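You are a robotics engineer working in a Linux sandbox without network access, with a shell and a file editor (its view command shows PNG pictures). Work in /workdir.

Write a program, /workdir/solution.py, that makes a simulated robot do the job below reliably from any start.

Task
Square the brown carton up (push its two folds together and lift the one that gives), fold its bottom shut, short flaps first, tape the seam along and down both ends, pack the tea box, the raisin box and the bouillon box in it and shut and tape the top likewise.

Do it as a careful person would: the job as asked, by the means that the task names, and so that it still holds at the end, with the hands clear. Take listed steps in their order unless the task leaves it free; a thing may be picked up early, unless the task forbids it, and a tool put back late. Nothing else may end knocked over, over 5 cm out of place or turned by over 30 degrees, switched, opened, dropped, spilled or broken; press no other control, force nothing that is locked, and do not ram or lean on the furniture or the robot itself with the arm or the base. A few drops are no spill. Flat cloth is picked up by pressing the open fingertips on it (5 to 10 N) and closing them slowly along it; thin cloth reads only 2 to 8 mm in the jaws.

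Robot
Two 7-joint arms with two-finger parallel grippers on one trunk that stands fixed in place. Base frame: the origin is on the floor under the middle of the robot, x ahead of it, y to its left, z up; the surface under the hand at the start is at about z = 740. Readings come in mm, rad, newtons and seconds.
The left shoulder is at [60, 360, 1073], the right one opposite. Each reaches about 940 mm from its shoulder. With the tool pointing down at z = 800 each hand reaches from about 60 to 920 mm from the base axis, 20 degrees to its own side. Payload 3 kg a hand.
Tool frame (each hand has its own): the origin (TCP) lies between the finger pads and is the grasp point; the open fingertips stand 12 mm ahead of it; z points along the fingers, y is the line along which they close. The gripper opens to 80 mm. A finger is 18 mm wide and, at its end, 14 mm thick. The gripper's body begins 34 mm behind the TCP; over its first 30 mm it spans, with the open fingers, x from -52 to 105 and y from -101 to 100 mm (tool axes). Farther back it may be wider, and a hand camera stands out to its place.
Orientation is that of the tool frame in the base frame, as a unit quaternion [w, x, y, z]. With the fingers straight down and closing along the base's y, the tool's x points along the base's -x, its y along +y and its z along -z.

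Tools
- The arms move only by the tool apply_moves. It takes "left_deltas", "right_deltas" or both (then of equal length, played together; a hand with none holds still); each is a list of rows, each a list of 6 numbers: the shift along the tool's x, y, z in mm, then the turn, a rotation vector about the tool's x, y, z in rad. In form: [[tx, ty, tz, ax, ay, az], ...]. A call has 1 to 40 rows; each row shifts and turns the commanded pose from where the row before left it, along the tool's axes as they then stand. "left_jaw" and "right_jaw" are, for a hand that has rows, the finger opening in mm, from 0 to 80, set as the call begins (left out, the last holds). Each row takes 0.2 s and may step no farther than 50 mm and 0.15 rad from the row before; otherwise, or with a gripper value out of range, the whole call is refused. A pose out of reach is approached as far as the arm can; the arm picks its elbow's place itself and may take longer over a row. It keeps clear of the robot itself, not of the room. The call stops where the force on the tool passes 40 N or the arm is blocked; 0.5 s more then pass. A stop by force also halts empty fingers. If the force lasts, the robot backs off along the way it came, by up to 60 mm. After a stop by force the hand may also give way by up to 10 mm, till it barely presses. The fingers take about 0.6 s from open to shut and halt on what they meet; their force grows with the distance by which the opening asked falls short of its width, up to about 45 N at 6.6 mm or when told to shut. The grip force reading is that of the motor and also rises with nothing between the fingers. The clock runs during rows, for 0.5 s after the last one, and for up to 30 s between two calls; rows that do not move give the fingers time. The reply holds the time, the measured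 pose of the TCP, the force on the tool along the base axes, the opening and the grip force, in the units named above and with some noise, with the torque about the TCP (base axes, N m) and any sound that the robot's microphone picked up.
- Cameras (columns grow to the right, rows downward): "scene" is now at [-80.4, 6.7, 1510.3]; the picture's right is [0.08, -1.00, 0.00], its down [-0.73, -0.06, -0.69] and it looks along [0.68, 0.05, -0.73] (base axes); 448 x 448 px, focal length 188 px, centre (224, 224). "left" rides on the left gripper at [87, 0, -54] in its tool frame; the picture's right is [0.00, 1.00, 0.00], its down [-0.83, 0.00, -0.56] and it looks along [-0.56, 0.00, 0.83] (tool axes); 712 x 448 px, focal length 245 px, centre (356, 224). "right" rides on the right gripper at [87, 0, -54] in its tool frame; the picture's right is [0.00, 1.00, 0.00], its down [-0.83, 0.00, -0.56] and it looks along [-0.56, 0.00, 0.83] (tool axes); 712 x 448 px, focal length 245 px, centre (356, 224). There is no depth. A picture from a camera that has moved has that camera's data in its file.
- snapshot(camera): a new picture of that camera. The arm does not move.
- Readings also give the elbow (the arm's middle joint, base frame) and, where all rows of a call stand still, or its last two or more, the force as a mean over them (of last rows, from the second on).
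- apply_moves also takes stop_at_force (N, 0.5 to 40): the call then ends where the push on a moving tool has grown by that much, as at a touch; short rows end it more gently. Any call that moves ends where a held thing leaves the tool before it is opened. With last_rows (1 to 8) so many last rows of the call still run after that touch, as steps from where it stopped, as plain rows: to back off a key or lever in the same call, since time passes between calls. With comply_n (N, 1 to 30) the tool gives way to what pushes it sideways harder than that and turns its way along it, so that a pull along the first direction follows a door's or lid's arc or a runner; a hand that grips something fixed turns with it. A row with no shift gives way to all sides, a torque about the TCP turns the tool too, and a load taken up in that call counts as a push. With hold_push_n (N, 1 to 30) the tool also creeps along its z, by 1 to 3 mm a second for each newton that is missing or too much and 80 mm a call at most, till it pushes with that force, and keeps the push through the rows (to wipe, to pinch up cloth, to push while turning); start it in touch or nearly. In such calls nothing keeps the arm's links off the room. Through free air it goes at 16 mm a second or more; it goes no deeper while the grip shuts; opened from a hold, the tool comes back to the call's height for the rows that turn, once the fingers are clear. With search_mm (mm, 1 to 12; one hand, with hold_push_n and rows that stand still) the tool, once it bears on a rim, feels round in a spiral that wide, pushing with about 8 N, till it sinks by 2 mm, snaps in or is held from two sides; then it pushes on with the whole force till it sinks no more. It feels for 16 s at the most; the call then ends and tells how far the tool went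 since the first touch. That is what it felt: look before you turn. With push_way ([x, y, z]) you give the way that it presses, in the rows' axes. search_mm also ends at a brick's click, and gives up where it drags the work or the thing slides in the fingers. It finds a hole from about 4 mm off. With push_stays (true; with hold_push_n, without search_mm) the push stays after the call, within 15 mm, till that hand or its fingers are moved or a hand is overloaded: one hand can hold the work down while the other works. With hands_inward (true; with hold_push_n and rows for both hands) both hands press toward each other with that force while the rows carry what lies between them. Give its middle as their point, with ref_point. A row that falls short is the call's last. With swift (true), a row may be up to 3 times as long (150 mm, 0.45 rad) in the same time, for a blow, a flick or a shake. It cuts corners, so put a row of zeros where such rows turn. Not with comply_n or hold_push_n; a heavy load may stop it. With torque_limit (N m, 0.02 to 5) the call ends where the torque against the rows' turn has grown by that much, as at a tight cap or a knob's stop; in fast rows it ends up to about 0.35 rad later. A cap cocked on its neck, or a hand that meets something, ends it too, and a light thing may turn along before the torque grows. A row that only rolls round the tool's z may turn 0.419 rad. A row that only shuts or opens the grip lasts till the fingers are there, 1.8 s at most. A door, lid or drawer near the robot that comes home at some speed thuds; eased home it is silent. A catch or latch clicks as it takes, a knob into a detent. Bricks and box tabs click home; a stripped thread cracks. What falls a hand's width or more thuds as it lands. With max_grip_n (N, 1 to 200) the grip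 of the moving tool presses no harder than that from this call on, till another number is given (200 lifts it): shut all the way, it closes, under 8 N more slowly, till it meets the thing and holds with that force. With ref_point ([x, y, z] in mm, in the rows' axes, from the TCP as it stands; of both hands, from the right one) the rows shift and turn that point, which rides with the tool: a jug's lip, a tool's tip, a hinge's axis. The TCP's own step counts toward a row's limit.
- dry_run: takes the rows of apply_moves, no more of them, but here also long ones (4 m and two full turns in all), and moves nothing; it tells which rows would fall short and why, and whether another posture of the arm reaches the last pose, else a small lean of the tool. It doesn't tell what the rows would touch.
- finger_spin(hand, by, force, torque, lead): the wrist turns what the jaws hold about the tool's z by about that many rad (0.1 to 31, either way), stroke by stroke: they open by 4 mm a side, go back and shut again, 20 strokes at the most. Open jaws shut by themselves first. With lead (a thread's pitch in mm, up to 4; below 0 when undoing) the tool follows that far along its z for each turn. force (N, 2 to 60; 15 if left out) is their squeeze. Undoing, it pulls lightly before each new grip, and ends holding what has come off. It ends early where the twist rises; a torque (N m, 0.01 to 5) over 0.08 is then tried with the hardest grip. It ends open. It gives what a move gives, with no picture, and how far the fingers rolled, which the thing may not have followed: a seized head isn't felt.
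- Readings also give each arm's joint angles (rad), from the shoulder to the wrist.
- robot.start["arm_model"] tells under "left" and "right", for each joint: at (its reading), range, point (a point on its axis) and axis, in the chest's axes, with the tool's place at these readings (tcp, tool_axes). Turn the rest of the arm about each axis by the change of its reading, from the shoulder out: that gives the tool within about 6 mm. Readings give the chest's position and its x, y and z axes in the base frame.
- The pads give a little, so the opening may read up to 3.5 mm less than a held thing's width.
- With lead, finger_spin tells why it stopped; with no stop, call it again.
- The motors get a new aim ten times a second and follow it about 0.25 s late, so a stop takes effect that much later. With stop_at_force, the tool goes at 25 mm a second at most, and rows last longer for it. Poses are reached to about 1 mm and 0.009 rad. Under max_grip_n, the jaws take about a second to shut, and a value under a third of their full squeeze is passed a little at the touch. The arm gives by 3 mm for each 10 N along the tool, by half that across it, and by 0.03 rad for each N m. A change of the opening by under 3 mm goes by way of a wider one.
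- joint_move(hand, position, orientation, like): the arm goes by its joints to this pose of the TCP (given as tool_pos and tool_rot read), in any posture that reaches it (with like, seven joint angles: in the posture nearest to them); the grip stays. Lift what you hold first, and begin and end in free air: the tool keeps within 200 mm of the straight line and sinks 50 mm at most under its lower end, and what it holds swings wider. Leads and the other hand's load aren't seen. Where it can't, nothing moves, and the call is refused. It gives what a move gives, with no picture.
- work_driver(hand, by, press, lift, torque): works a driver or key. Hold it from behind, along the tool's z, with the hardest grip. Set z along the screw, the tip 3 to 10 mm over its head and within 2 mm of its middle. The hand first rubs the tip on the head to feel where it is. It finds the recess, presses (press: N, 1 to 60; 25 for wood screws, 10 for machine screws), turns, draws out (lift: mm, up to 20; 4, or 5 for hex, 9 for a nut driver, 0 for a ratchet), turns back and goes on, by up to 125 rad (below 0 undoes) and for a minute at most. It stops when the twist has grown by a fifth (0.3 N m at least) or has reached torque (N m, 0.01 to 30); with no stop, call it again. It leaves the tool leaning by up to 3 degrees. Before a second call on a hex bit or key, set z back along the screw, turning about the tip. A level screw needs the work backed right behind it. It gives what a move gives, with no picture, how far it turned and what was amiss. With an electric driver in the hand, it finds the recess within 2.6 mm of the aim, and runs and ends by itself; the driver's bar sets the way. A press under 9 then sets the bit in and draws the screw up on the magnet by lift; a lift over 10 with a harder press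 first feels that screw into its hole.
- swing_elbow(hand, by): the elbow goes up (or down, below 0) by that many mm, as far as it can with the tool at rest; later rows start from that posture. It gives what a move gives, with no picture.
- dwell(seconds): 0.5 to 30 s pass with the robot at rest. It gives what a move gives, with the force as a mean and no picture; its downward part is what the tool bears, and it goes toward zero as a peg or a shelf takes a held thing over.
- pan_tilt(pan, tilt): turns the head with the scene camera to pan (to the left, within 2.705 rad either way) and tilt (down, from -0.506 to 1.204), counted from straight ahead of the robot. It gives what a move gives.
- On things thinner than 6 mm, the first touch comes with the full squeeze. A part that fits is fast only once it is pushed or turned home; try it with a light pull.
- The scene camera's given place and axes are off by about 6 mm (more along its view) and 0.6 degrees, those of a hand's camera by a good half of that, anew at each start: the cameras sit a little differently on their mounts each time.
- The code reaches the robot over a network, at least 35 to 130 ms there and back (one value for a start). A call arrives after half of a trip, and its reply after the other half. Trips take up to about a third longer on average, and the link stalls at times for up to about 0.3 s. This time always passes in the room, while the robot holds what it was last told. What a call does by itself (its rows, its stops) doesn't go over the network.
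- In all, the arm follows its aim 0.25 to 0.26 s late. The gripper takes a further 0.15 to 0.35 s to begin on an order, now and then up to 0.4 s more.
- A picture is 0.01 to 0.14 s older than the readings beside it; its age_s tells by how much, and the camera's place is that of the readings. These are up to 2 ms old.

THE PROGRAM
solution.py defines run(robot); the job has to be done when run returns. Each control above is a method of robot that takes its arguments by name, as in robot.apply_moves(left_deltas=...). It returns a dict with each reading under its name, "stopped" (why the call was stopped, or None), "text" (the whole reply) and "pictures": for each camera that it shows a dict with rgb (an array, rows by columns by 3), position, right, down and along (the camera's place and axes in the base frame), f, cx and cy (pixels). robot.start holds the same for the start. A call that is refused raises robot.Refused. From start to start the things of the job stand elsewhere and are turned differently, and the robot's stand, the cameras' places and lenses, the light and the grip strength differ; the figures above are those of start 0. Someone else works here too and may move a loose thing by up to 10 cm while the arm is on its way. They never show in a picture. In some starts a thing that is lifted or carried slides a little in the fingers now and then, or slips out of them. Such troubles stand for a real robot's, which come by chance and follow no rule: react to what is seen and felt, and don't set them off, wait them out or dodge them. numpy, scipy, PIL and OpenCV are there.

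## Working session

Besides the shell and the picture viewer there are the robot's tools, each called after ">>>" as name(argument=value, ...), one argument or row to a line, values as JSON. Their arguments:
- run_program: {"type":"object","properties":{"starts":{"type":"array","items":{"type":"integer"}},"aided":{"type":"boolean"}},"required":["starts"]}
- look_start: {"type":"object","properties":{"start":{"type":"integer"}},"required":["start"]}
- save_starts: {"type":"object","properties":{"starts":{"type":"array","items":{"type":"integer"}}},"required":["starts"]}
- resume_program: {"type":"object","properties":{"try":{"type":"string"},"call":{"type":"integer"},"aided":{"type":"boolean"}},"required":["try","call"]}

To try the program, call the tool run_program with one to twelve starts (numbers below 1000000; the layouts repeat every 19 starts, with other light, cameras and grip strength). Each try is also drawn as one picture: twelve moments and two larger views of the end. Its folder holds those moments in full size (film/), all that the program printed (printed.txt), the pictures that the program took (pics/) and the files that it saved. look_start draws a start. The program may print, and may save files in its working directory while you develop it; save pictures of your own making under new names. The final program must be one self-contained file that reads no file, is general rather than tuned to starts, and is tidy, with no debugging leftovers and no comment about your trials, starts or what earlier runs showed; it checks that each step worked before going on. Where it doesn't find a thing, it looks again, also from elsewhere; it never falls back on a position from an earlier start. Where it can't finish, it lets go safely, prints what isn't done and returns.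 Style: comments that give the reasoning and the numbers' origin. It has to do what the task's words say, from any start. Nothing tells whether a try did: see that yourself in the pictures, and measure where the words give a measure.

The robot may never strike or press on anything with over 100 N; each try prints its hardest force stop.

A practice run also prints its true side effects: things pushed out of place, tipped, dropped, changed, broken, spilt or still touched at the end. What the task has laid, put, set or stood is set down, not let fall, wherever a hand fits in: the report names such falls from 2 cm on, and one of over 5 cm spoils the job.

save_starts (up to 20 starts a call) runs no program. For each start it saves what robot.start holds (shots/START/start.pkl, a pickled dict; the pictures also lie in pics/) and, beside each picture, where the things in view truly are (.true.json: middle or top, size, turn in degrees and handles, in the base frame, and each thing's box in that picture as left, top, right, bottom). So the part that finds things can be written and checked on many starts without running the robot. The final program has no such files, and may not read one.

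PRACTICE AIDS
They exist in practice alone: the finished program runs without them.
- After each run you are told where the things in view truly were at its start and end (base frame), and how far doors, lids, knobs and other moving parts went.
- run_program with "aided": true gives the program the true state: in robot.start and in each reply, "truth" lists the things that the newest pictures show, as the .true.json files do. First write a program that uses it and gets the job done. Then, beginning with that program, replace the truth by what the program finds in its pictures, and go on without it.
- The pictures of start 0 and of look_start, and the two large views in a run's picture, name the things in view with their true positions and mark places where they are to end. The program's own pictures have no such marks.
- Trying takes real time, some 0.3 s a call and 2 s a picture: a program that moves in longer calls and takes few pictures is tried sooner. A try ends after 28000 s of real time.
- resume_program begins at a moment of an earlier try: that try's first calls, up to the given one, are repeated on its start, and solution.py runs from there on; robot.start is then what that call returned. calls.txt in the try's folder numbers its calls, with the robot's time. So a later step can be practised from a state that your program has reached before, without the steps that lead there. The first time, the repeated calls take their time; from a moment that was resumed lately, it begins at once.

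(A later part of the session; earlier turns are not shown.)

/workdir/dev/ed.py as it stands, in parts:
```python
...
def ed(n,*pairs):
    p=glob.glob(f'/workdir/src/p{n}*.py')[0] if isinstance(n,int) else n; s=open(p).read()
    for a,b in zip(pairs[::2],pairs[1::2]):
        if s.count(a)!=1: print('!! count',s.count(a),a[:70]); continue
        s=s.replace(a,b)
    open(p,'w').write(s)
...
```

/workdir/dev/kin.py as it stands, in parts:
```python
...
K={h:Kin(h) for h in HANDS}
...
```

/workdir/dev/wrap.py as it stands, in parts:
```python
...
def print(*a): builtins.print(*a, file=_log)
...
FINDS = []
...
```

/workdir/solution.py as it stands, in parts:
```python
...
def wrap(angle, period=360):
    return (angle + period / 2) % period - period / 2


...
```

```bash
cd /workdir && cat src/p2_vision.py; cat dev/build.py dev/wrap.py dev/show.sh dev/ed.py dev/mont.py
```

```text
# ---------------------------------------------------------------- seeing

# Colours are judged by log(R/G) and log(B/G), which shade does not change. The table is the
# reference for a camera's cast; white lies at WHITE from it. Glare only moves a colour toward
# white, so each material keeps its direction from there: (hue from, hue to, least saturation).
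TABLE_CAST, WHITE = vec(-0.105, -0.165), vec(0.07, 0.16)
HUES = {"table": (227, 266, 0.07), "card": (288, 334, 0.12), "red": (336, 375, 0.33),
        "tea": (185, 225, 0.11), "raisin": (25, 85, 0.07), "bouillon": (267, 289, 0.2)}


class View:
    """One picture, with its camera's geometry and its pixels sorted by material."""

    def __init__(self, picture, cast, mount):
        self.mount, self.floor = mount, False
        self.eye = vec(*picture["position"])
        self.axes = np.column_stack([picture["right"], picture["down"], picture["along"]])
        self.focal, self.centre = picture["f"], vec(picture["cx"], picture["cy"]) - 0.5
        self.rgb = cv2.GaussianBlur(np.asarray(picture["rgb"], np.float32), (0, 0), 0.8)
        self.shape = self.rgb.shape[:2]
        logs = np.log(self.rgb + 4)
        chroma = logs[..., [0, 2]] - logs[..., [1]]
        self.cast = self.table_colour(chroma, cast)
        self.tint = (chroma - self.cast - WHITE).astype(np.float32)
        self.saturation = np.hypot(self.tint[..., 0], self.tint[..., 1])
        self.hue = np.degrees(np.arctan2(self.tint[..., 1], self.tint[..., 0]))

    def table_colour(self, chroma, guess):
        """The commonest colour near the guess, among unclipped pixels where the table should be."""
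        x, y = self.ground(TABLE)
        bright = self.rgb.max(axis=2)
        sample = chroma[(x > 590) & (x < 950) & (y > -750) & (y < 330) & (bright > 40) & (bright < 240)][::7]
        for radius in (0.17, 0.1, 0.06, 0.04, 0.04):
            near = sample[np.linalg.norm(sample - guess, axis=1) < radius]
            if len(near) > 150:
                guess = np.median(near, axis=0)
        return guess

    def camera(self):
        """Place and axes of the camera, corrected by how it sits on its mount."""
        return self.eye + self.axes @ self.mount[:3], self.axes @ cv2.Rodrigues(np.radians(self.mount[3:]))[0]

    def project(self, points):
        eye, R = self.camera()
        seen = (points - eye) @ R
        return self.centre + self.focal * seen[..., :2] / np.maximum(seen[..., 2:], 1.0)

    def ground(self, height):
        """x and y at which each pixel's ray comes down to that height."""
        eye, R = self.camera()
        rows, columns = np.indices(self.shape, dtype=np.float32)
        u, v = (columns - self.centre[0]) / self.focal, (rows - self.centre[1]) / self.focal
        ray = [R[i, 0] * u + R[i, 1] * v + R[i, 2] for i in range(3)]
        reach = (height - eye[2]) / np.minimum(ray[2], -1e-3)
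        return eye[0] + reach * ray[0], eye[1] + reach * ray[1]

    def mask(self, colour):
        low, high, saturation = HUES[colour]
        return ((self.hue - low) % 360 < high - low) & (self.saturation > saturation)

    def evidence(self, colour):
        """1 on that colour, 0 on others, and in between on what is grey: print, glare or the robot."""
        own = np.where(self.floor & (colour == "card"), np.nan, 1)
        return np.where(self.mask(colour), own, np.where(self.saturation < 0.07, 0.3, 0)).astype(np.float32)

    def leave_out_floor(self, table):
        """The floor is as brown as the carton, so brown seen past the table's edge tells nothing."""
        x, y = self.ground(TABLE)
        self.floor = (x < table.front + 3) | (y > table.left - 3)

    def read(self, image, pixels, outside=0.0):
        flat = np.asarray(pixels, np.float32).reshape(-1, pixels.shape[-2], 2)
        values = cv2.remap(image, flat, None, cv2.INTER_LINEAR, borderValue=(outside,) * 3)
        return values.reshape(pixels.shape[:-1] + image.shape[2:])

    def holds(self, pixels, border=3):
        return np.all((pixels > border) & (pixels < vec(*self.shape[::-1]) - border - 1), axis=-1)


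def outline(view, parts, spacing=5.0):
    """Points on the outline of the parts in a view: their two corners, the share of the second, the normal."""
    pixels = view.project(np.vstack(parts))
    hulls, first = [], 0
    for part in parts:
        hulls.append(first + cv2.convexHull(pixels[first:first + len(part)].astype(np.float32), returnPoints=False)[:, 0])
        first += len(part)
    start, end = np.concatenate(hulls), np.concatenate([np.roll(hull, -1) for hull in hulls])
    edges = pixels[end] - pixels[start]
    lengths = np.maximum(np.linalg.norm(edges, axis=1), 1e-6)
    normals = edges[:, ::-1] * (1, -1) / lengths[:, None]
    counts = np.minimum(np.round(lengths / spacing), 60).astype(int)
    edge = np.repeat(np.arange(len(counts)), counts)
    share = np.concatenate([(np.arange(n) + 0.5) / max(n, 1) for n in counts])[:, None]
    corners = np.vstack(parts)
    at = view.project(corners[start[edge]] * (1 - share) + corners[end[edge]] * share)
    keep = view.holds(at)
    bounds = np.cumsum([0] + [len(hull) for hull in hulls[:-1]])
    for beyond in (1.0, 4.0):
        depth = (at + beyond * normals[edge]) @ normals.T - np.sum(pixels[start] * normals, axis=1)
        keep &= np.maximum.reduceat(depth, bounds, axis=1).min(axis=1) > 0 if len(at) else keep
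    return start[edge][keep], end[edge][keep], share[keep], normals[edge][keep], at[keep]


def find_edges(view, evidence, at, normals, reach):
    """How far along each normal the colour ends, in pixels, and whether it clearly does."""
    steps = np.arange(-reach - 4, reach + 4.5, 1.0)
    profile = view.read(evidence, at[:, None] + steps[:, None] * normals[:, None], np.nan)
    drop = np.nan_to_num(sum(profile[:, 4 - k:len(steps) - 4 - k] - profile[:, 4 + k:len(steps) - 4 + k]
                             for k in range(1, 5)) / 4)
    best = np.argmax(drop * (1 - 0.3 * (steps[4:-4] / reach) ** 2), axis=1)
    found = drop[np.arange(len(at)), best] > 0.4
    # Colour bleeds a little across an edge; the edge itself is where the picture changes fastest.
    fine = steps[4:-4][best][:, None] + np.arange(-2.25, 2.3, 0.5)
    change = np.sum(np.diff(view.read(view.rgb, at[:, None] + fine[..., None] * normals[:, None]), axis=1) ** 2, axis=2)
    weight = change ** 2 + 1e-6
    return np.sum(weight * (fine[:, 1:] - 0.25), axis=1) / weight.sum(axis=1), found


def fit(things, views, reaches=(14, 10, 6, 4, 3, 3), mounts=()):
    """Moves the things, and the given camera mounts, till the outlines lie on the pictures' edges.

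    Returns the share of outline points that then lie on an edge.
    """
    unknowns = [thing.state for thing in things] + list(mounts)
    # A hand's camera sits about 3.5 mm and 0.35 degrees off its stated place.
    doubt = np.concatenate([thing.doubt for thing in things] + [vec(3, 3, 3, 0.3, 0.3, 0.3)] * len(mounts))
    prior = np.concatenate(unknowns)
    slots = [(array, i) for array in unknowns for i in range(len(array))]
    evidence = {(thing, view): view.evidence(thing.colour) for thing in things for view in views}
    matches = []

    def misses():
        corners = {thing: np.vstack(thing.parts(thing.state)) for thing in things}
        return np.concatenate([
            np.sum((view.project(corners[thing][a] * (1 - share) + corners[thing][b] * share) - edge) * normals, axis=1)
            for thing, view, a, b, share, normals, edge in matches])

    for reach in reaches:
        matches, total = [], 0
        for thing, view in evidence:
            a, b, share, normals, at = outline(view, thing.parts(thing.state))
            if len(at):
                offset, ok = find_edges(view, evidence[thing, view], at, normals, reach)
                matches.append((thing, view, a[ok], b[ok], share[ok], normals[ok], (at + offset[:, None] * normals)[ok]))
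                total += np.sum(np.isfinite(view.read(evidence[thing, view], at + 4 * normals)))
        if sum(len(match[2]) for match in matches) < 8:
            return 0.0
        miss, slopes = misses(), []
        for array, i in slots:
            array[i] += 0.01
            slopes.append((misses() - miss) / 0.01)
            array[i] -= 0.01
        slopes, step = np.array(slopes).T, np.zeros(len(slots))
        for tolerance in (reach, reach / 2, reach / 3, reach / 3):
            # Neighbouring points err alike, so each counts as a measurement good to about 2 pixels.
            weighted = slopes.T * (0.25 / (1 + ((miss + slopes @ step) / tolerance) ** 2) ** 2)
            step = np.linalg.solve(weighted @ slopes + np.diag(doubt ** -2.0),
                                   (prior - np.concatenate(unknowns)) / doubt ** 2 - weighted @ miss)
        for (array, i), change in zip(slots, step):
            array[i] += change
    return float(np.sum(np.abs(misses()) < 2.0) / max(total, len(miss)))


def search(thing, views, radius, yaws):
    """Puts the thing at the place and heading, around its present ones, where most of it has its colour."""
    chance = np.random.default_rng(0)
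    parts = thing.parts(thing.state)
    body = thing.frame().local(np.vstack([chance.dirichlet(np.full(len(part), 1.2 / len(part)), 180 // len(parts)) @ part
                                          for part in parts]))
    steps = np.linspace(-radius, radius, 21)
    shifts = np.array([(x, y, 0) for x in steps for y in steps]) + thing.frame().origin
    images = [cv2.GaussianBlur(np.nan_to_num(view.evidence(thing.colour), nan=0.5), (0, 0), 3) for view in views]
    yaws = thing.state[2] + np.asarray(yaws, float)
    scores = np.array([sum(view.read(image, view.project(shifts[:, None] + body @ turn(Z, yaw).T), 0.3).mean(axis=1)
                           for view, image in zip(views, images)) for yaw in yaws])
    k, i = np.unravel_index(np.argmax(scores), scores.shape)
    thing.state[:3] = shifts[i, 0], shifts[i, 1], yaws[k]


def patch(views, colour, height, size, table):
    """Where on the table the views show most of a colour within a square of that size."""
    cell = 5.0
    x, y = np.meshgrid(np.arange(table.front, table.front + 480, cell), np.arange(table.left - 1320, table.left, cell))
    grid = np.dstack([x, y, np.full(x.shape, height)])
    votes, looks = np.zeros(x.shape, np.float32), np.zeros(x.shape, np.float32)
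    for view in views:
        pixels = view.project(grid)
        votes += view.read(view.mask(colour) * np.minimum(view.saturation / 0.3, 1), pixels)
        looks += view.holds(pixels)
    cells = int(size / cell) | 1
    density = cv2.GaussianBlur(votes / np.maximum(looks, 1), (0, 0), cells / 3, borderType=cv2.BORDER_CONSTANT)
    best = np.unravel_index(np.argmax(density), density.shape)
    return x[best], y[best]


def match(thing, views, radius, table):
    """Fits the thing after a search within that radius of its place, or all over the table for None."""
    if radius is None:
        height, size, radius = thing.blot
        thing.state[:2] = patch(views, thing.colour, height, size, table)
    if radius:
        search(thing, views, radius, range(-180, 180, 8) if isinstance(thing, Gun) else range(-90, 90, 6))
    return fit([thing], views)


def darkness(views, frame, x):
    """How much darker than the card beside it the flat carton's flaps are along a line at that x."""
    rows = [end * y for end in (-1, 1) for y in range(60, 121, 5)]
    grid = frame.points([[(x + across, y, TABLE + 2 * BOARD) for across in range(-12, 13)] for y in rows])
    lines = [view.read(view.rgb, view.project(grid)).mean(axis=2) + 1 for view in views if view.holds(view.project(grid)).all()]
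    return sum(1 - np.median(line.min(axis=1) / np.median(line, axis=1)) for line in lines)


class Table:
    """The table's front edge (x) and left edge (y), found where its colour ends."""

    def __init__(self, views):
        x, y = np.meshgrid(np.arange(420, 760, 2.0), np.arange(-400, 700, 2.0), indexing="ij")
        grid = np.dstack([x, y, np.full(x.shape, TABLE)])
        votes = sum(view.read(view.mask("table").astype(np.float32), view.project(grid)) for view in views)
        green = votes / np.maximum(sum(view.holds(view.project(grid)) for view in views), 1)
        rows = green[:, y[0] < 300].mean(axis=1)
        self.front = float(x[np.argmax(rows[8:] - rows[:-8]) + 4, 0])
        columns = green[(x[:, 0] > self.front + 10) & (x[:, 0] < self.front + 70)].mean(axis=0)
        self.left = float(y[0, np.argmax(np.cumsum((columns - 0.5) * (y[0] > 150)))])

#!/usr/bin/env python3
# build.py final | build.py LAST [trydir stage] [+extra.py]
import sys,glob,pickle,base64
src=''.join(open(f).read()+('\n' if i<3 else '') for i,f in enumerate(sorted(glob.glob('/workdir/src/p*.py'))))
a=[x for x in sys.argv[1:] if x[0]!='+']; ex=[x[1:] for x in sys.argv[1:] if x[0]=='+']
if a[0]!='final':
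    res=None
    if len(a)>1:
        f=glob.glob(f'/workdir/runs/{a[1]}*/**/state.pkl',recursive=True)[0]; st=pickle.load(open(f,'rb'))['states'][int(a[2])]
        res=base64.b64encode(st); print(f.split('/')[3],'resume at call',pickle.loads(st)[1])
    src+=open('/workdir/dev/wrap.py').read()+f'LAST={a[0]}\nRESUME={res!r}\n'+''.join(open(e).read() for e in ex)
open('/workdir/solution.py','w').write(src); compile(src,'s','exec')


# ================= DEV HARNESS =================
import builtins, pickle, base64, sys, time, traceback, json
np.set_printoptions(precision=1, suppress=True, linewidth=200)
_log = open("log.txt", "w", buffering=1)
def print(*a): builtins.print(*a, file=_log)
def iv(v): return "(" + ",".join(str(int(round(x))) for x in v) + ")"
class Proxy:
    def __init__(s, robot, n):
        s.r, s.n, s.start, s.Refused, s.T, s.last, s.t, s.pics = robot, n, robot.start, robot.Refused, {}, {}, 0, 0
    def truth(s, r):
        t = r.get("truth"); o = ""
        for e in (t["things"] if isinstance(t, dict) else t) if t else []:
            k = e["name"]; s.T[k] = dict(e, n=s.n)
            if "now" in e: v = "".join(w[0] for w in k.split()[2:]).upper().replace("BF", "b").replace("TF", "t") + f"={round(e['now'])} "; key = round(e["now"] / 3)
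            elif k not in ("brown carton inside",):
                c = e.get('centre', e.get('top'))
                v = f"{k.split()[-1 if 'box' not in k else 0]}{iv(c)}y{e.get('yaw', 0):.0f}{'t%s' % e['tilt'] if e.get('tilt') else ''} "; key = v
            else: continue
            if s.last.get(k) != key and not k.endswith(("back wall", "right wall")): o += v
            s.last[k] = key
        return o
    def __getattr__(s, name):
        f = getattr(s.r, name)
        def call(**a):
            r = f(**a); s.n += 1; s.t = r.get("time", s.t); tr = s.truth(r)
            fr = [x for x in traceback.extract_stack()[:-1] if x.name not in ("move", "go", "shift", "grip", "<listcomp>", "look", "carry", "roll")][-1]
            o = f" #{s.n} {s.t:.0f}s {fr.name}"
            if name == "snapshot":
                s.pics += 1; o += f" pic{s.pics} {a['camera']}"
            for h in SIDES:
                F = r.get(h + "_wrist_force")
                if F is not None and (h + "_deltas" in a or norm(F) > 4.5):
                    o += f" {h[0].upper()}{iv(r[h + '_tool_pos'])}" + (f"F{iv(F)}" if norm(F) > 1.8 else "") + f"w{r[h + '_width']:.0f}"
            if r.get("heard"): o += f" heard={r['heard']}"
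            if r.get("stopped"): o += " TOUCH" if "as much as was asked" in r["stopped"] else " STOP " + r["stopped"][:200]
            ex = [l for l in r.get("text", "").split("\n") if l and l != "taken" and not any(l.startswith(k) for k in ("stops so far", "time:", "left_", "right_", "chest", "head pan", "left joints allow", "right joints allow", "heard", "stopped")) and "as much as was asked" not in l]
            print(o + (" | " + tr if tr else "") + (" >> " + " / ".join(ex)[:300] if ex else ""))
            return r
        return call
def draw(v, things):
    im = np.clip(v.rgb, 0, 255).astype(np.uint8)[:, :, ::-1].copy()
    for t in things:
        for p in outline(v, t.parts(t.state))[4]: cv2.circle(im, (int(round(p[0] * 4)), int(round(p[1] * 4))), 4, (255, 0, 255), -1, cv2.LINE_AA, 2)
    return im
def versus(t):
    T = PX.T
    try:
        if t.name == "carton":
            if t.state[3] > 170:
                e = T["brown carton"]; c, yaw = vec(*e["centre"]) + 75 * heading(e["yaw"]), e["yaw"]
            else:
                e = T["brown carton left wall"]; L, R = vec(*e["centre"]), vec(*T["brown carton right wall"]["centre"]); c = (L + R) / 2; yaw = T["brown carton"]["yaw"]
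                if T["brown carton right wall"]["n"] < PX.n - 2: return ""
        else:
            e = T["red tape gun" if "gun" in t.name else t.name]; c, yaw = vec(*e["centre"]), e["yaw"]
        return " err(%.1f %.1f %.1f)" % (*(t.state[:2] - c[:2]), wrap(t.state[2] - yaw, 180))
    except KeyError: return ""
_fit, _find, _q = fit, Job.find, []
def fit(*a, **k):
    q = _fit(*a, **k); _q.append(round(q, 2)); return q
def find(self, thing, views, *a, **k):
    del _q[:]; before = pickle.dumps({k: v for k, v in thing.__dict__.items()}); ok = _find(self, thing, views, *a, **k)
    print(f"  FIND#{PX.n} {thing.name} {'ok' if ok else 'NO'} q{_q} {iv(thing.state)}{versus(thing)}")
    cv2.imwrite(f"f{PX.n:03d}_{thing.name.split()[0]}.jpg", np.hstack([draw(v, [thing]) for v in views[-2:]]), [1, 80])
    FINDS.append(dict(n=PX.n, pic=PX.pics, count=len(views), cls=type(thing).__name__, before=before, after=thing.state.copy(), truth=dict(PX.T), mounts={h: m.copy() for h, m in self.rig.mounts.items()}, casts=self.rig.casts, table=self.table.__dict__))
    return ok
Job.find = find
_after = after
ERR = []
_move = Rig.move
def move(self, legs, *a, **k):
    r = _move(self, legs, *a, **k)
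    if not r:
        for h, p in legs[-1].items():
            if norm(self.force(h)) < 1.5: e = row(p, self.pose(h)); ERR.append((norm(e[:3]), math.degrees(norm(e[3:]))))
    return r
Rig.move = move
FINDS = []
def freeze(o):
    if type(o).__name__ in ("Job", "Rig", "Frame", "Gun", "Box", "Carton", "Table"):
        return ("@", type(o).__name__, {k: freeze(v) for k, v in o.__dict__.items() if k not in ("robot", "reply")})
    if isinstance(o, list): return [freeze(v) for v in o]
    return o
def thaw(o):
    if isinstance(o, tuple) and len(o) == 3 and isinstance(o[0], str) and o[0] == "@":
        x = object.__new__(globals()[o[1]]); x.__dict__.update({k: thaw(v) for k, v in o[2].items()}); return x
    if isinstance(o, list): return [thaw(v) for v in o]
    return o
def run(robot):
    global PX
    first, states = 0, {}
    if RESUME:
        first, n, st = pickle.loads(base64.b64decode(RESUME)); PX = Proxy(robot, n); job = Job(PX); old = thaw(st)
        job.rig.__dict__.update(old.__dict__.pop("rig").__dict__); job.__dict__.update(old.__dict__)
    else:
        PX = Proxy(robot, 0); job = Job(PX)
    PX.truth(robot.start); STEPS = job.steps()
    try:
        for k in range(first, len(STEPS) + 1):
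            states[k] = pickle.dumps((k, PX.n, freeze(job)))
            if k > LAST or k == len(STEPS): break
            print(f"== {k} {STEPS[k][0]} (call {PX.n}, {PX.t:.0f}s)")
            job.attempt(*STEPS[k])
            if k == 0: print("  CAL", job.table.__dict__, *[m for m in job.rig.mounts.values()], *[t.name[:4] + versus(t) for t in [job.carton, job.gun] + job.boxes])
        EXTRA(job)
        print(f"== END ok {PX.t:.0f}s"); builtins.print("ok")
    except Exception as e:
        print(f"== FAIL in {k}: {e!r}"[:300]); builtins.print("FAIL", k, repr(e)[:150])
        if not isinstance(e, Trouble): print(traceback.format_exc()[-900:])
        for c in ("scene", "left", "right"): PX.snapshot(camera=c)
    print("ERR", np.percentile(ERR, (50, 90, 100), axis=0).T.round(2).tolist() if ERR else "")
    pickle.dump(dict(states=states, finds=FINDS), open("state.pkl", "wb"))
def EXTRA(job): pass
#!/bin/bash
# show.sh [tail] : summary of the last run's tries
cd /workdir; date +%T; n=${2:-$(ls runs | tail -1 | cut -d_ -f1)}
for d in runs/${n}_*; do echo "## $d"; grep -E 'STOP|NO q|slipped|thud|>>|Trying' $d/log.txt | cut -c1-330 | head -8; grep -E '^== ' $d/log.txt | tail -2;  if [ "${1:-0}" != 0 ]; then sed '/== FAIL/q' $d/log.txt | tail -$1 | cut -c1-260; fi; done
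import glob
def ed(n,*pairs):
    p=glob.glob(f'/workdir/src/p{n}*.py')[0] if isinstance(n,int) else n; s=open(p).read()
    for a,b in zip(pairs[::2],pairs[1::2]):
        if s.count(a)!=1: print('!! count',s.count(a),a[:70]); continue
        s=s.replace(a,b)
    open(p,'w').write(s)
def method(n,name,text):
    """replace a whole def (method or function) by text"""
    import re
    p=glob.glob(f'/workdir/src/p{n}*.py')[0]; L=open(p).read().split('\n')
    i=[k for k,l in enumerate(L) if re.match(rf'( {{4}})?def {name}\(',l)]
    if len(i)!=1: print('!! def',name,len(i)); return
    i=i[0]; ind=len(L[i])-len(L[i].lstrip()); j=i+1
    while j<len(L) and (not L[j].strip() or len(L[j])-len(L[j].lstrip())>ind): j+=1
    while not L[j-1].strip(): j-=1
    L[i:j]=text.strip('\n').split('\n') if text.strip() else []; open(p,'w').write('\n'.join(L))
#!/usr/bin/env python3
# mont.py out cols scale files...   (file may end with :x0,y0,x1,y1 and/or :r to rotate 180)
import sys,cv2,numpy as np,os
out,cols,sc=sys.argv[1],int(sys.argv[2]),float(sys.argv[3])
ims=[]
for f in sys.argv[4:]:
    a=f.split(':'); im=cv2.imread(a[0])
    for o in a[1:]:
        if o=='r': im=im[::-1,::-1].copy()
        else:
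            x0,y0,x1,y1=map(int,o.split(',')); im=im[y0:y1,x0:x1]
    im=cv2.resize(im,None,fx=sc,fy=sc,interpolation=cv2.INTER_CUBIC if sc>1 else cv2.INTER_AREA)
    cv2.putText(im,os.path.basename(a[0])[:-4],(3,12),0,0.45,(0,255,255),1)
    ims.append(im)
h=max(i.shape[0] for i in ims);w=max(i.shape[1] for i in ims)
rows=(len(ims)+cols-1)//cols
M=np.zeros((rows*h,cols*w,3),np.uint8)
for k,i in enumerate(ims): M[k//cols*h:k//cols*h+i.shape[0],k%cols*w:k%cols*w+i.shape[1]]=i
cv2.imwrite('/workdir/pics/'+out+'.png',M)
```

```bash
cd /workdir && dev/show.sh 0 046; ls runs/046_start45 runs/046_start45/film; grep -n 'forearm' -B6 -A2 runs/046_start55/log.txt | cut -c1-330 | head -40
```

```text
18:38:21
## runs/046_start45
 #151 314s roll_tape L(600,-32,933)F(1,1,14)w80 R(650,-29,1088)F(7,0,7)w22 heard=rip, rip, rip | gun(690,-30,1070)y-2t90  >> the left forearm leant on something, up to 6 N
 #152 316s roll_tape R(620,-40,1092)F(0,2,-1)w22 heard=rip STOP stopped in row 7 (right hand): the force on the tool passed its limit at 40 N (the readings are from after the stop); the commanded pose is now the measured one | carton(660,48,866)y180t90 gun(658,-39,1072)y1t92  >> the left forearm leant on something, up to 31 N
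Trying again to tape the bottom: stopped in row 7 (right hand): the force on the tool passed its limit at 40 N (the readings are from after the stop); the commanded pose is now the measured one
 #181 389s roll_tape L(612,-29,933)F(0,-1,14)w79 R(651,-31,1089)F(5,-1,6)w22 heard=rip, rip | carton(661,49,866)y180t90 gun(690,-31,1071)y0t90  >> the left forearm leant on something, up to 7 N
 #182 392s roll_tape L(612,-27,933)F(-3,0,15)w80 R(602,-39,1089)F(11,-15,6)w22 heard=rip | carton(661,50,866)y180t90 gun(641,-37,1070)y3t92 Bt=-2  >> the left forearm leant on something, up to 27 N
 #183 394s roll_tape L(692,63,1006)w79 R(598,-30,1088)F(-1,0,5)w22 heard=rip | carton(661,48,866)y180t90 gun(637,-30,1070)y-1t90 Ft=1  >> the left forearm leant on something, up to 15 N
Trying again to pack the raisin box: the raisin box is not in the carton
Trying again to pack the raisin box: the raisin box is not in the carton
== 13 pack the raisin box (call 241, 518s)
== FAIL in 13: Trouble('the raisin box is not in the carton')
## runs/046_start46
 #126 266s roll_tape L(604,-28,933)F(2,1,17)w80 R(646,-31,1091)F(9,-3,9)w22 heard=rip, rip | gun(686,-31,1071)y-1t90  >> the left forearm leant on something, up to 10 N
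 #127 267s press L(604,-28,933)F(0,0,14)w80 R(644,-31,1092)F(4,-5,3)w22 | gun(684,-31,1071)y-1t90  >> the left forearm leant on something, up to 10 N
 #128 269s roll_tape L(604,-26,934)F(-3,3,6)w80 R(611,-39,1095)F(2,-1,-1)w22 heard=rip STOP stopped in row 7 (left hand): the arm was blocked (hand on something outside); the commanded pose is now the measured one | carton(652,47,866)y-180t90 gun(650,-38,1073)y1t92  >> the left forearm leant on something, up to 31 N
Trying again to tape the bottom: stopped in row 7 (left hand): the arm was blocked (hand on something outside); the commanded pose is now the measured one
 #153 326s take R(695,-706,937)F(-1,0,2)w0 STOP stopped in row 6 (right hand): the held thing left the tool; the commanded pose is now the measured one | gun(738,-696,769)y-15 
Something slipped out of the right hand.
Something slipped out of the right hand.
 #172 367s roll_tape L(604,-30,934)F(0,0,5)w80 R(646,-32,1091)F(8,-3,10)w22 heard=rip, rip | carton(643,45,866)y-179t90 gun(686,-32,1071)y0t90  >> the left forearm leant on something, up to 11 N
== 8 tape the bottom (call 115, 231s)
== FAIL in 8: Trouble('stopped in row 7 (left hand): the arm was blocked (hand on something outside); the commanded pose is now the measured one')
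## runs/046_start47
 #42 69s drag L(870,-5,819)w0 >> left hand out of reach, approached as far as the arm can: row 1 (row 1: the arm is stretched; short by 13.0 mm and 0.0 rad)
Trying again to make room: a pose is out of reach
 #50 82s drag L(872,-7,831)w0 >> left hand out of reach, approached as far as the arm can: row 1 (row 1: the arm is stretched; short by 24.0 mm and 0.0 rad)
Trying again to make room: a pose is out of reach
 #58 96s drag L(870,-7,820)w0 >> left hand out of reach, approached as far as the arm can: row 1 (row 1: the arm is stretched; short by 13.0 mm and 0.0 rad)
== 1 make room (call 9, 8s)
== FAIL in 1: Trouble('a pose is out of reach')
## runs/046_start50
 #36 66s open_up L(656,117,792)F(2,3,-1)w61 R(648,-62,899)F(0,1,4)w60 STOP stopped in row 4 (left hand): the force on the tool passed its limit at 44 N (the readings are from after the stop); the commanded pose is now the measured one | carton(648,-59,750)y-93t5 tea(695,262,760)y-150 
Trying again to open the carton: stopped in row 4 (left hand): the force on the tool passed its limit at 44 N (the readings are from after the stop); the commanded pose is now the measured one
  FIND#40 carton NO q[0.01, 0.01, 0.22, 0.22, 0.22, 0.22, 0.22, 0.22] (647,-88,89,178,0,0,0,0) err(1.8 47.2 1.0)
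  FIND#43 carton NO q[0.07, 0.07, 0.43, 0.43, 0.42, 0.42, 0.43, 0.43] (647,-88,89,178,0,0,0,0) err(1.8 47.2 1.0)
== 2 open the carton (call 20, 32s)
== FAIL in 2: Trouble('the carton does not look as it should')
## runs/046_start52
 #77 133s open_up L(702,108,753)F(-2,2,4)w60 R(682,-244,844)F(1,-4,0)w59 STOP stopped in row 13 (left hand): the force on the tool passed its limit at 40 N (the readings are from after the stop); the commanded pose is now the measured one | carton(694,-8,745)y-93t1 LW=32 
Trying again to open the carton: stopped in row 13 (left hand): the force on the tool passed its limit at 40 N (the readings are from after the stop); the commanded pose is now the measured one
 #78 138s let_go L(703,115,1048)w60 R(684,-228,1050)w59 heard=thud | carton(700,15,742)y-96 LW=15 
  FIND#81 carton NO q[0.34, 0.34, 0.33, 0.33, 0.33, 0.33, 0.34, 0.34] (690,-86,87,178,0,0,0,0) err(-2.2 -26.4 3.2)
  FIND#84 carton NO q[0.5, 0.5, 0.5, 0.5, 0.5, 0.5, 0.5, 0.5] (690,-86,87,178,0,0,0,0) err(-2.2 -26.4 3.2)
== 2 open the carton (call 48, 78s)
== FAIL in 2: Trouble('the carton does not look as it should')
## runs/046_start55
 #112 234s roll_tape L(604,-31,933)F(4,0,18)w80 R(644,-34,1092)F(20,-3,12)w22 heard=rip, rip, rip | carton(651,43,866)y-179t90 gun(685,-35,1071)y-2t90  >> the left forearm leant on something, up to 16 N
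 #113 236s press L(603,-30,933)F(1,1,18)w80 R(641,-34,1092)F(9,-6,6)w22 | carton(651,44,866)y-179t90 gun(681,-34,1071)y-1t90 Ft=-2  >> the left forearm leant on something, up to 17 N
 #114 237s roll_tape R(614,-40,1094)F(0,-1,-2)w22 heard=rip STOP stopped in row 6 (left hand): the arm was blocked (hand on something outside); the commanded pose is now the measured one | carton(651,45,866)y-179t90 gun(653,-40,1073)y1t92  >> the left forearm leant on something, up to 28 N
Trying again to tape the bottom: stopped in row 6 (left hand): the arm was blocked (hand on something outside); the commanded pose is now the measured one
 #115 239s let_go R(616,-39,1213)F(0,0,-4)w22 heard=snap | gun(656,-38,1192)y1t91  >> the left forearm leant on something, up to 5 N
 #143 313s roll_tape L(604,-33,933)F(2,1,14)w80 R(647,-30,1092)F(13,-1,9)w22 heard=rip, rip | gun(687,-30,1071)y0t90  >> the left forearm leant on something, up to 12 N
 #144 314s press L(604,-33,933)F(1,0,13)w80 R(646,-31,1092)F(11,-2,4)w22 | gun(686,-30,1071)y0t90  >> the left forearm leant on something, up to 12 N
 #145 316s roll_tape R(613,-40,1095)F(0,-3,-3)w22 heard=rip STOP stopped in row 7 (left hand): the arm was blocked (hand on something outside); the commanded pose is now the measured one | carton(651,47,866)y-179t90 gun(653,-38,1073)y3t92  >> the left forearm leant on something, up to 41 N
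== 8 tape the bottom (call 101, 201s)
== FAIL in 8: Trouble('stopped in row 2 (right hand): the force on the tool passed its limit at 40 N (the readings are from after the stop); the commanded pose is now the measured one')
runs/046_start45:
calls.txt
f009_bouillon.jpg
f009_carton.jpg
f009_raisin.jpg
f009_tape.jpg
f009_tea.jpg
f011_tea.jpg
f020_tea.jpg
f022_raisin.jpg
f031_raisin.jpg
f033_bouillon.jpg
f042_bouillon.jpg
f045_carton.jpg
f052_carton.jpg
f059_carton.jpg
f066_carton.jpg
f073_carton.jpg
f083_carton.jpg
f090_carton.jpg
f096_carton.jpg
f102_carton.jpg
f108_carton.jpg
f114_carton.jpg
f120_carton.jpg
f129_carton.jpg
f140_carton.jpg
f142_tape.jpg
f161_carton.jpg
f171_carton.jpg
f173_tape.jpg
f199_tape.jpg
f202_carton.jpg
f214_carton.jpg
f222_carton.jpg
f235_carton.jpg
f241_carton.jpg
f244_raisin.jpg
f246_raisin.jpg
f252_raisin.jpg
f258_raisin.jpg
f264_raisin.jpg
f270_raisin.jpg
f276_raisin.jpg
f284_carton.jpg
f287_raisin.jpg
f293_raisin.jpg
f299_raisin.jpg
f305_raisin.jpg
f311_raisin.jpg
f317_raisin.jpg
f325_carton.jpg
f328_raisin.jpg
f334_raisin.jpg
f340_raisin.jpg
f346_raisin.jpg
f352_raisin.jpg
f358_raisin.jpg
film
film.png
log.txt
pics
printed.txt
solution.py
state.pkl

runs/046_start45/film:
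00_0s.png
01_31s.png
02_53s.png
03_94s.png
04_120s.png
05_157s.png
06_206s.png
07_266s.png
08_333s.png
09_468s.png
10_578s.png
11_657s.png
137- #106 210s take L(604,-30,933)F(-2,1,16)w80 R(694,-623,770)w22
138- #107 212s take L(604,-30,933)F(-2,0,17)w80 R(692,-624,948)F(0,0,-5)w22 | gun(736,-614,947)y-9 
139- #108 218s roll_tape L(604,-30,933)F(-3,1,16)w80 R(652,-31,1158)F(0,0,-4)w22 | gun(692,-31,1137)y-2t89 
140- #109 222s roll_tape L(604,-30,933)F(-2,1,16)w80 R(817,-34,1052)F(0,0,-4)w22 | gun(834,-35,1011)y-114t89 
141- #110 224s roll_tape L(604,-30,933)F(-1,1,17)w80 R(798,-33,1053)F(2,-1,-3)w22 heard=rip | gun(817,-33,1012)y-35t89 
142- #111 226s press L(604,-30,933)F(-2,1,18)w80 R(797,-33,1053)F(4,-1,-5)w22 | gun(815,-33,1012)y-25t89 
143: #112 234s roll_tape L(604,-31,933)F(4,0,18)w80 R(644,-34,1092)F(20,-3,12)w22 heard=rip, rip, rip | carton(651,43,866)y-179t90 gun(685,-35,1071)y-2t90  >> the left forearm leant on something, up to 16 N
144: #113 236s press L(603,-30,933)F(1,1,18)w80 R(641,-34,1092)F(9,-6,6)w22 | carton(651,44,866)y-179t90 gun(681,-34,1071)y-1t90 Ft=-2  >> the left forearm leant on something, up to 17 N
145: #114 237s roll_tape R(614,-40,1094)F(0,-1,-2)w22 heard=rip STOP stopped in row 6 (left hand): the arm was blocked (hand on something outside); the commanded pose is now the measured one | carton(651,45,866)y-179t90 gun(653,-40,1073)y1t92  >> the left forearm leant on something, up to 28 N
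146-Trying again to tape the bottom: stopped in row 6 (left hand): the arm was blocked (hand on something outside); the commanded pose is now the measured one
147: #115 239s let_go R(616,-39,1213)F(0,0,-4)w22 heard=snap | gun(656,-38,1192)y1t91  >> the left forearm leant on something, up to 5 N
148- #116 246s put L(604,-30,933)F(-1,0,5)w80 R(696,-625,811)F(-1,0,-4)w22 | carton(650,45,866)y-179t90 gun(740,-614,810)y-9t1 
149- #117 249s put R(695,-627,770)F(-1,0,-2)w22 TOUCH | gun(739,-616,769)y-9 
--
172- #137 289s take L(604,-33,933)F(-3,0,12)w80 R(695,-626,770)w38
173- #138 290s take L(604,-33,933)F(-2,0,13)w80 R(695,-626,770)F(-1,0,3)w22 | gun(739,-615,769)y-9 
174- #139 292s take L(604,-33,933)F(-3,-1,13)w80 R(695,-624,948)F(0,0,-4)w22 | gun(739,-613,947)y-9t1 
175- #140 298s roll_tape L(604,-33,933)F(-2,1,12)w80 R(650,-29,1158)F(0,0,-4)w22 | gun(691,-28,1137)y0t90 
176- #141 302s roll_tape L(604,-33,933)F(-3,0,13)w80 R(818,-27,1055)F(-1,-1,-4)w22 | gun(835,-26,1013)y-67t90 
177- #142 304s roll_tape L(604,-33,933)F(-2,-1,13)w80 R(799,-28,1056)F(4,0,-4)w22 | gun(817,-28,1014)y-25t89 
178: #143 313s roll_tape L(604,-33,933)F(2,1,14)w80 R(647,-30,1092)F(13,-1,9)w22 heard=rip, rip | gun(687,-30,1071)y0t90  >> the left forearm leant on something, up to 12 N
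179: #144 314s press L(604,-33,933)F(1,0,13)w80 R(646,-31,1092)F(11,-2,4)w22 | gun(686,-30,1071)y0t90  >> the left forearm leant on something, up to 12 N
180: #145 316s roll_tape R(613,-40,1095)F(0,-3,-3)w22 heard=rip STOP stopped in row 7 (left hand): the arm was blocked (hand on something outside); the commanded pose is now the measured one | carton(651,47,866)y-179t90 gun(653,-38,1073)y3t92  >> the left forearm leant on something, up to 41 N
181-Trying again to tape the bottom: stopped in row 7 (left hand): the arm was blocked (hand on something outside); the commanded pose is now the measured one
182: #146 318s let_go R(615,-42,1215)F(-1,0,-4)w22 heard=snap | gun(654,-39,1193)y3t92  >> the left forearm leant on something, up to 4 N
183- #147 325s put R(698,-624,807)F(0,0,-5)w22 | gun(742,-613,807)y-9t1 
184- #148 327s put R(696,-624,770)F(1,1,-3)w22 STOP stopped in row 2 (right hand): the force on the tool passed its limit at 40 N (the readings are from after the stop); the commanded pose is now the measured one | gun(740,-613,770)y-9t1 
```

```bash
cd /workdir && cat dev/kin.py; head -c 1500 runs/046_start55/calls.txt
```

```text
import pickle,math,numpy as np
from lib0 import *
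M=pickle.load(open('/workdir/shots/0/start.pkl','rb'))['arm_model']
CH=vec(0,0,1073)
def rod(a,t):
    K=np.array([[0,-a[2],a[1]],[a[2],0,-a[0]],[-a[1],a[0],0]]); return np.eye(3)+math.sin(t)*K+(1-math.cos(t))*K@K
class Kin:
    def __init__(s,h):
        m=M[h]; s.h=h; s.at=np.array(m['at']); s.rng=np.array(m['range']); s.pt=np.array(m['point'])+CH; s.ax=np.array([unit(a) for a in m['axis']])
        s.tcp=np.array(m['tcp'])+CH; s.R0=np.array(m['tool_axes']).T
    def fk(s,q):
        R=np.eye(3); t=np.zeros(3); P=[];A=[]
        for i in range(7):
            P.append(R@s.pt[i]+t); A.append(R@s.ax[i])
            Ri=rod(s.ax[i],q[i]-s.at[i]); t=t+R@(s.pt[i]-Ri@s.pt[i]); R=R@Ri
        return R@s.tcp+t,R@s.R0,np.array(P),np.array(A)
    def margin(s,q): return np.minimum(q-s.rng[:,0],s.rng[:,1]-q)
    def ik(s,p,R,q,n=60,null=0.0):
        q=np.array(q,float)
        for it in range(n):
            t,Rc,P,A=s.fk(q)
            e=np.r_[(p-t)/300,Rot.from_matrix(R@Rc.T).as_rotvec()]
            if np.linalg.norm(e)<1e-3 and (it>3 or not null): break
            J=np.vstack([np.cross(A,t-P).T/300,A.T])
            Jp=J.T@np.linalg.inv(J@J.T+1e-3*np.eye(6))
            d=Jp@e
            lo=np.maximum(0,0.5-(q-s.rng[:,0])); hi=np.maximum(0,0.5-(s.rng[:,1]-q))
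            if it<n-10: d+=(np.eye(7)-Jp@J)@(lo-hi)*(null or 0.1)
            q=np.clip(q+d*min(1,0.3/np.abs(d).max()),s.rng[:,0],s.rng[:,1])
        return q,np.linalg.norm(e)
    def all(s,p,R,n=25,seed=0):
        rg=np.random.default_rng(seed); out=[]
        for i in range(n):
            q0=rg.uniform([-1,-.3,-1.5,1,-2.5,0,-3],[1,1.3,1.5,2.5,2.5,2,1.5])
            q,e=s.ik(np.asarray(p,float),R,q0)
            if e<5e-3: out.append((s.margin(q).min(),q,s.fk(q)[2][3]))
        return sorted(out,key=lambda o:-min(o[0],0.5)-o[2][2]/1000)
    def track(s,poses,q,null=0.3):
        """follow a path; returns list of (q,err)"""
        out=[]; p0,R0=s.fk(q)[:2]
        for p1,R1 in poses:
            p1=np.asarray(p1,float); rv=Rot.from_matrix(R0.T@R1).as_rotvec(); n=max(1,int(np.linalg.norm(p1-p0)/30),int(np.linalg.norm(rv)/0.12)); worst=0; mm=9
            for k in range(1,n+1):
                q,e=s.ik(p0+(p1-p0)*k/n,R0@Rot.from_rotvec(rv*k/n).as_matrix(),q,n=20,null=null); worst=max(worst,e); mm=min(mm,s.margin(q).min())
            out.append((q,worst,mm)); p0,R0=p1,R1
        return out
K={h:Kin(h) for h in HANDS}
def show(h,p,R,k=3):
    a=K[h].all(p,R)
    if not a: print('  unreachable')
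    for m,q,el in a[:k]: print('  m%.2f'%m,q.round(2).tolist(),'elbow',el.round())
def trk(h,poses,q):
    for q,e,m in K[h].track(poses,q): print('  e%.3f m%.2f'%(e,m),q.round(2).tolist(),'elbow',K[h].fk(q)[2][3].round())
    return q
1 1.7 s apply_moves
2 1.8 s snapshot
3 2.0 s snapshot
4 4.0 s apply_moves
5 4.1 s snapshot
6 4.2 s snapshot
7 8.2 s apply_moves
8 8.3 s snapshot
9 8.4 s snapshot
10 15.5 s apply_moves
11 15.6 s snapshot
12 17.1 s apply_moves
13 19.4 s apply_moves
14 21.0 s apply_moves
15 22.1 s apply_moves
16 26.1 s apply_moves
17 28.6 s apply_moves
18 29.6 s apply_moves
19 30.8 s apply_moves
20 30.8 s snapshot
21 32.9 s apply_moves
22 33.0 s snapshot
23 34.4 s apply_moves
24 36.8 s apply_moves
25 38.4 s apply_moves
26 39.3 s apply_moves
27 41.3 s apply_moves
28 43.8 s apply_moves
29 45.0 s apply_moves
30 46.2 s apply_moves
31 46.2 s snapshot
32 48.9 s apply_moves
33 49.0 s snapshot
34 50.5 s apply_moves
35 52.9 s apply_moves
36 54.6 s apply_moves
37 55.6 s apply_moves
38 58.4 s apply_moves
39 61.0 s apply_moves
40 62.1 s apply_moves
41 63.5 s apply_moves
42 63.5 s snapshot
43 66.7 s apply_moves
44 66.8 s snapshot
45 66.9 s snapshot
46 69.8 s apply_moves
47 73.0 s apply_moves
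48 77.7 s apply_moves
49 79.0 s apply_moves
50 81.4 s apply_moves
51 81.5 s snapshot
52 81.6 s snapshot
53 84.3 s apply_moves
54 86.6 s apply_moves
55 88.8 s apply_moves
56 92.6 s apply_moves
57 101.2 s apply_moves
58 105.8 s apply_moves
59 107.1 s apply_moves
60 109.1 s apply_moves
61 109.2 s snapshot
62 109.3 s snapshot
63 112.1 s apply_moves
64 114.1 s apply_moves
65 120.5 s apply_moves
66 124.2 s apply_moves
67 125.9 s apply_moves
68 126.0 s snapshot
69 126.1 s snapshot
70 129.5 s apply_moves
71 134.7 s apply_moves
7
```

```bash
cd /workdir && python3 - <<'E'
import sys; sys.path.insert(0,'dev')
from ed import *
ed('/workdir/dev/wrap.py','r = f(**a); s.n += 1;','r = f(**a); s.n += 1; JOINTS[s.n] = {k: v for k, v in r.items() if k.endswith(("angles", "elbow", "_pos", "_rot"))};',
 'FINDS = []','FINDS = []; JOINTS = {}','finds=FINDS)','finds=FINDS, joints=JOINTS)')
E
cat > dev/probe.py <<'E'
def run(robot):
    s = robot.start
    for k, v in s.items():
        if k.endswith(("angles", "elbow", "_pos")): print(k, v)
    robot.pan_tilt(pan=0.0, tilt=0.55)
    for c in ("scene", "left", "right"): robot.snapshot(camera=c)
E
cp dev/probe.py solution.py; ls runs | tail -12
```

```text
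043_start6
044_start12
044_start16
045_start1
045_start12
045_start16
046_start45
046_start46
046_start47
046_start50
046_start52
046_start55
```

>>> resume_program(
  try="046_start55",
  call=112,
  aided=true,
)

```text
start 55: the program ran to its end; ended at 236 s after 4 calls; force stops 0; side effects: carton back bottom is still touched; carton front bottom is still touched; tape gun is still touched; picture: runs/047_start55/film.png
truly, at the start (base frame, mm): brown carton middle [668.0, -263.0, 742.0], turned -97.0 degrees; tea box middle [613.0, 157.0, 760.0], turned -96.0 degrees; brown carton inside top [623.0, -257.0, 818.0], turned -97.0 degrees; raisin box middle [728.0, 136.0, 755.0], turned 50.0 degrees; bouillon box middle [596.0, -52.0, 756.0], turned 36.0 degrees; brown carton back bottom flap middle [560.0, -400.0, 751.0], turned to 0.0 degrees (shut 90.0, open 0.0); brown carton back wall middle [648.0, -412.0, 751.0], turned to 178.0 degrees (shut 90.0, open 0.0); brown carton front bottom flap middle [579.0, -252.0, 742.0], turned to 0.0 degrees (shut 90.0, open 0.0); brown carton left bottom flap middle [587.0, -222.0, 748.0], turned to 0.0 degrees (shut 90.0, open 0.0); brown carton left wall middle [671.0, -233.0, 748.0], turned to 2.0 degrees (shut 90.0, open 0.0); brown carton back top flap middle [736.0, -423.0, 751.0], turned to 0.0 degrees (shut 90.0, open 0.0); brown carton front top flap middle [756.0, -274.0, 742.0], turned to 0.0 degrees (shut 90.0, open 0.0); brown carton left top flap middle [756.0, -244.0, 748.0], turned to 0.0 degrees (shut 90.0, open 0.0); red tape gun middle [738.0, -613.0, 769.0], turned -9.0 degrees
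truly, at the end (base frame, mm): brown carton middle [651.0, 43.0, 866.0], turned -179.0 degrees; tea box middle [571.0, 305.0, 760.0], turned -90.0 degrees; brown carton inside top [652.0, -34.0, 911.0], turned -179.0 degrees; brown carton right bottom flap middle [580.0, -36.0, 913.0], turned to 90.0 degrees (shut 90.0, open 0.0); brown carton back bottom flap middle [646.0, -73.0, 917.0], turned to 90.3 degrees (shut 90.0, open 0.0); brown carton front bottom flap middle [651.0, 5.0, 917.0], turned to 90.3 degrees (shut 90.0, open 0.0); red tape gun middle [685.0, -35.0, 1071.0], turned -2.0 degrees; brown carton right wall middle [542.0, -35.0, 866.0], turned to 87.4 degrees (shut 90.0, open 0.0); brown carton back wall middle [646.0, -111.0, 866.0], turned to 92.6 degrees (shut 90.0, open 0.0); brown carton left bottom flap middle [717.0, -32.0, 913.0], turned to 90.0 degrees (shut 90.0, open 0.0); brown carton right top flap middle [542.0, -35.0, 781.0], turned to 0.0 degrees (shut 90.0, open 0.0); brown carton back top flap middle [646.0, -108.0, 778.0], turned to 4.3 degrees (shut 90.0, open 0.0); leaflet middle [985.0, -100.0, 873.0], turned -110.0 degrees
truly, parts that move: brown carton back bottom flap turns from 90 (shut) to 0 (open) degrees: 0 at the start, -0.4 to 90.3 on the way, 90.3 at the end; brown carton back wall turns from 90 (shut) to 0 (open) degrees: 178 at the start, 48.6 to 178 on the way, 92.6 at the end; brown carton front bottom flap turns from 90 (shut) to 0 (open) degrees: 0 at the start, -0.2 to 90.3 on the way, 90.3 at the end; brown carton left bottom flap turns from 90 (shut) to 0 (open) degrees: 0 at the start, 0 to 115.1 on the way, 90 at the end; brown carton left wall turns from 90 (shut) to 0 (open) degrees: 2 at the start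, 2 to 131.5 on the way, 87.4 at the end; brown carton back top flap turns from 90 (shut) to 0 (open) degrees: 0 at the start, -0.5 to 4.3 on the way, 4.3 at the end; brown carton front top flap turns from 90 (shut) to 0 (open) degrees: 0 at the start, -2.3 to 1.6 on the way, -2.3 at the end; brown carton left top flap turns from 90 (shut) to 0 (open) degrees: 0 at the start, 0 to 0 on the way, 0 at the end
left_tool_pos [603.6, -31.2, 932.7]
left_joint angles [-1.913, -0.524, 2.421, 1.99, 1.646, 0.744, -1.951]
left_elbow [181.3, 177.1, 1313.5]
right_tool_pos [644.4, -33.7, 1091.8]
right_joint angles [0.543, 0.209, -0.23, 2.035, 1.765, 1.011, 0.208]
right_elbow [192.7, -304.9, 1363.1]
```

```bash
cd /workdir && ls runs/047_start55/pics runs/047_start55/film; cd dev; python3 - <<'E'
from kin import *
print(K['left'].rng, K['right'].rng)
E
```

```text
runs/047_start55/film:
00_0s.png
01_21s.png
02_38s.png
03_55s.png
04_73s.png
05_93s.png
06_107s.png
07_130s.png
08_160s.png
09_189s.png
10_222s.png
11_236s.png

runs/047_start55/pics:
145_scene.json
145_scene.png
146_left.json
146_left.png
147_right.json
147_right.png
[[-2.9  2.9]
 [-1.7  1.7]
 [-2.9  2.9]
 [ 0.1  3. ]
 [-2.9  2.9]
 [-0.6  3.1]
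 [-3.6  2.1]] [[-2.9  2.9]
 [-1.7  1.7]
 [-2.9  2.9]
 [ 0.1  3. ]
 [-2.9  2.9]
 [-0.6  3.1]
 [-3.6  2.1]]
```

View /workdir/runs/047_start55/film.png

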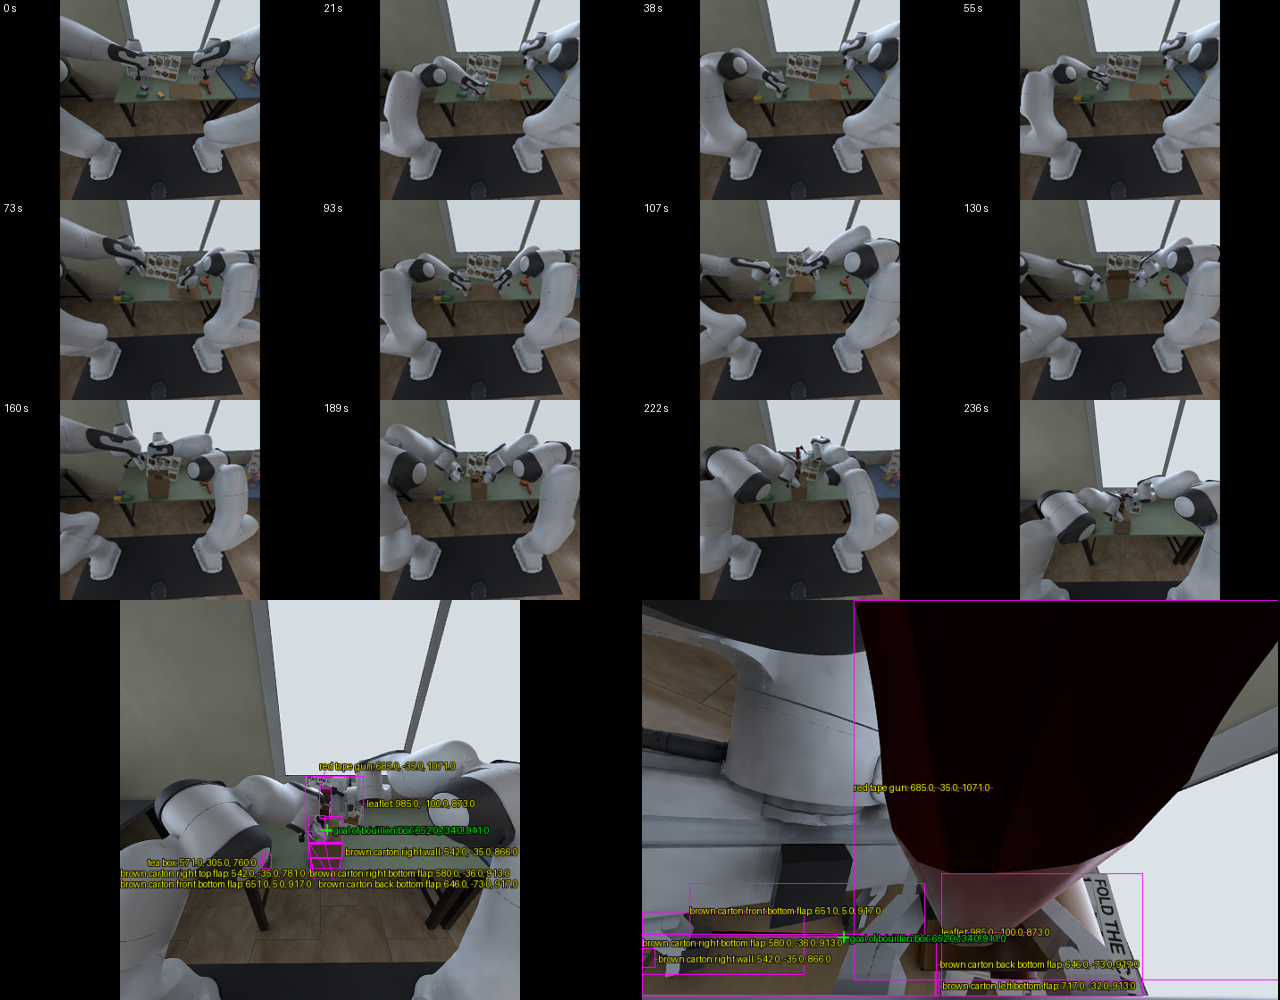

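```bash
cd /workdir && dev/mont.py m 2 3.0 runs/047_start55/pics/145_scene.png:100,140,330,320 runs/047_start55/pics/146_left.png:240,150,470,330
```

```text
(no output)
```

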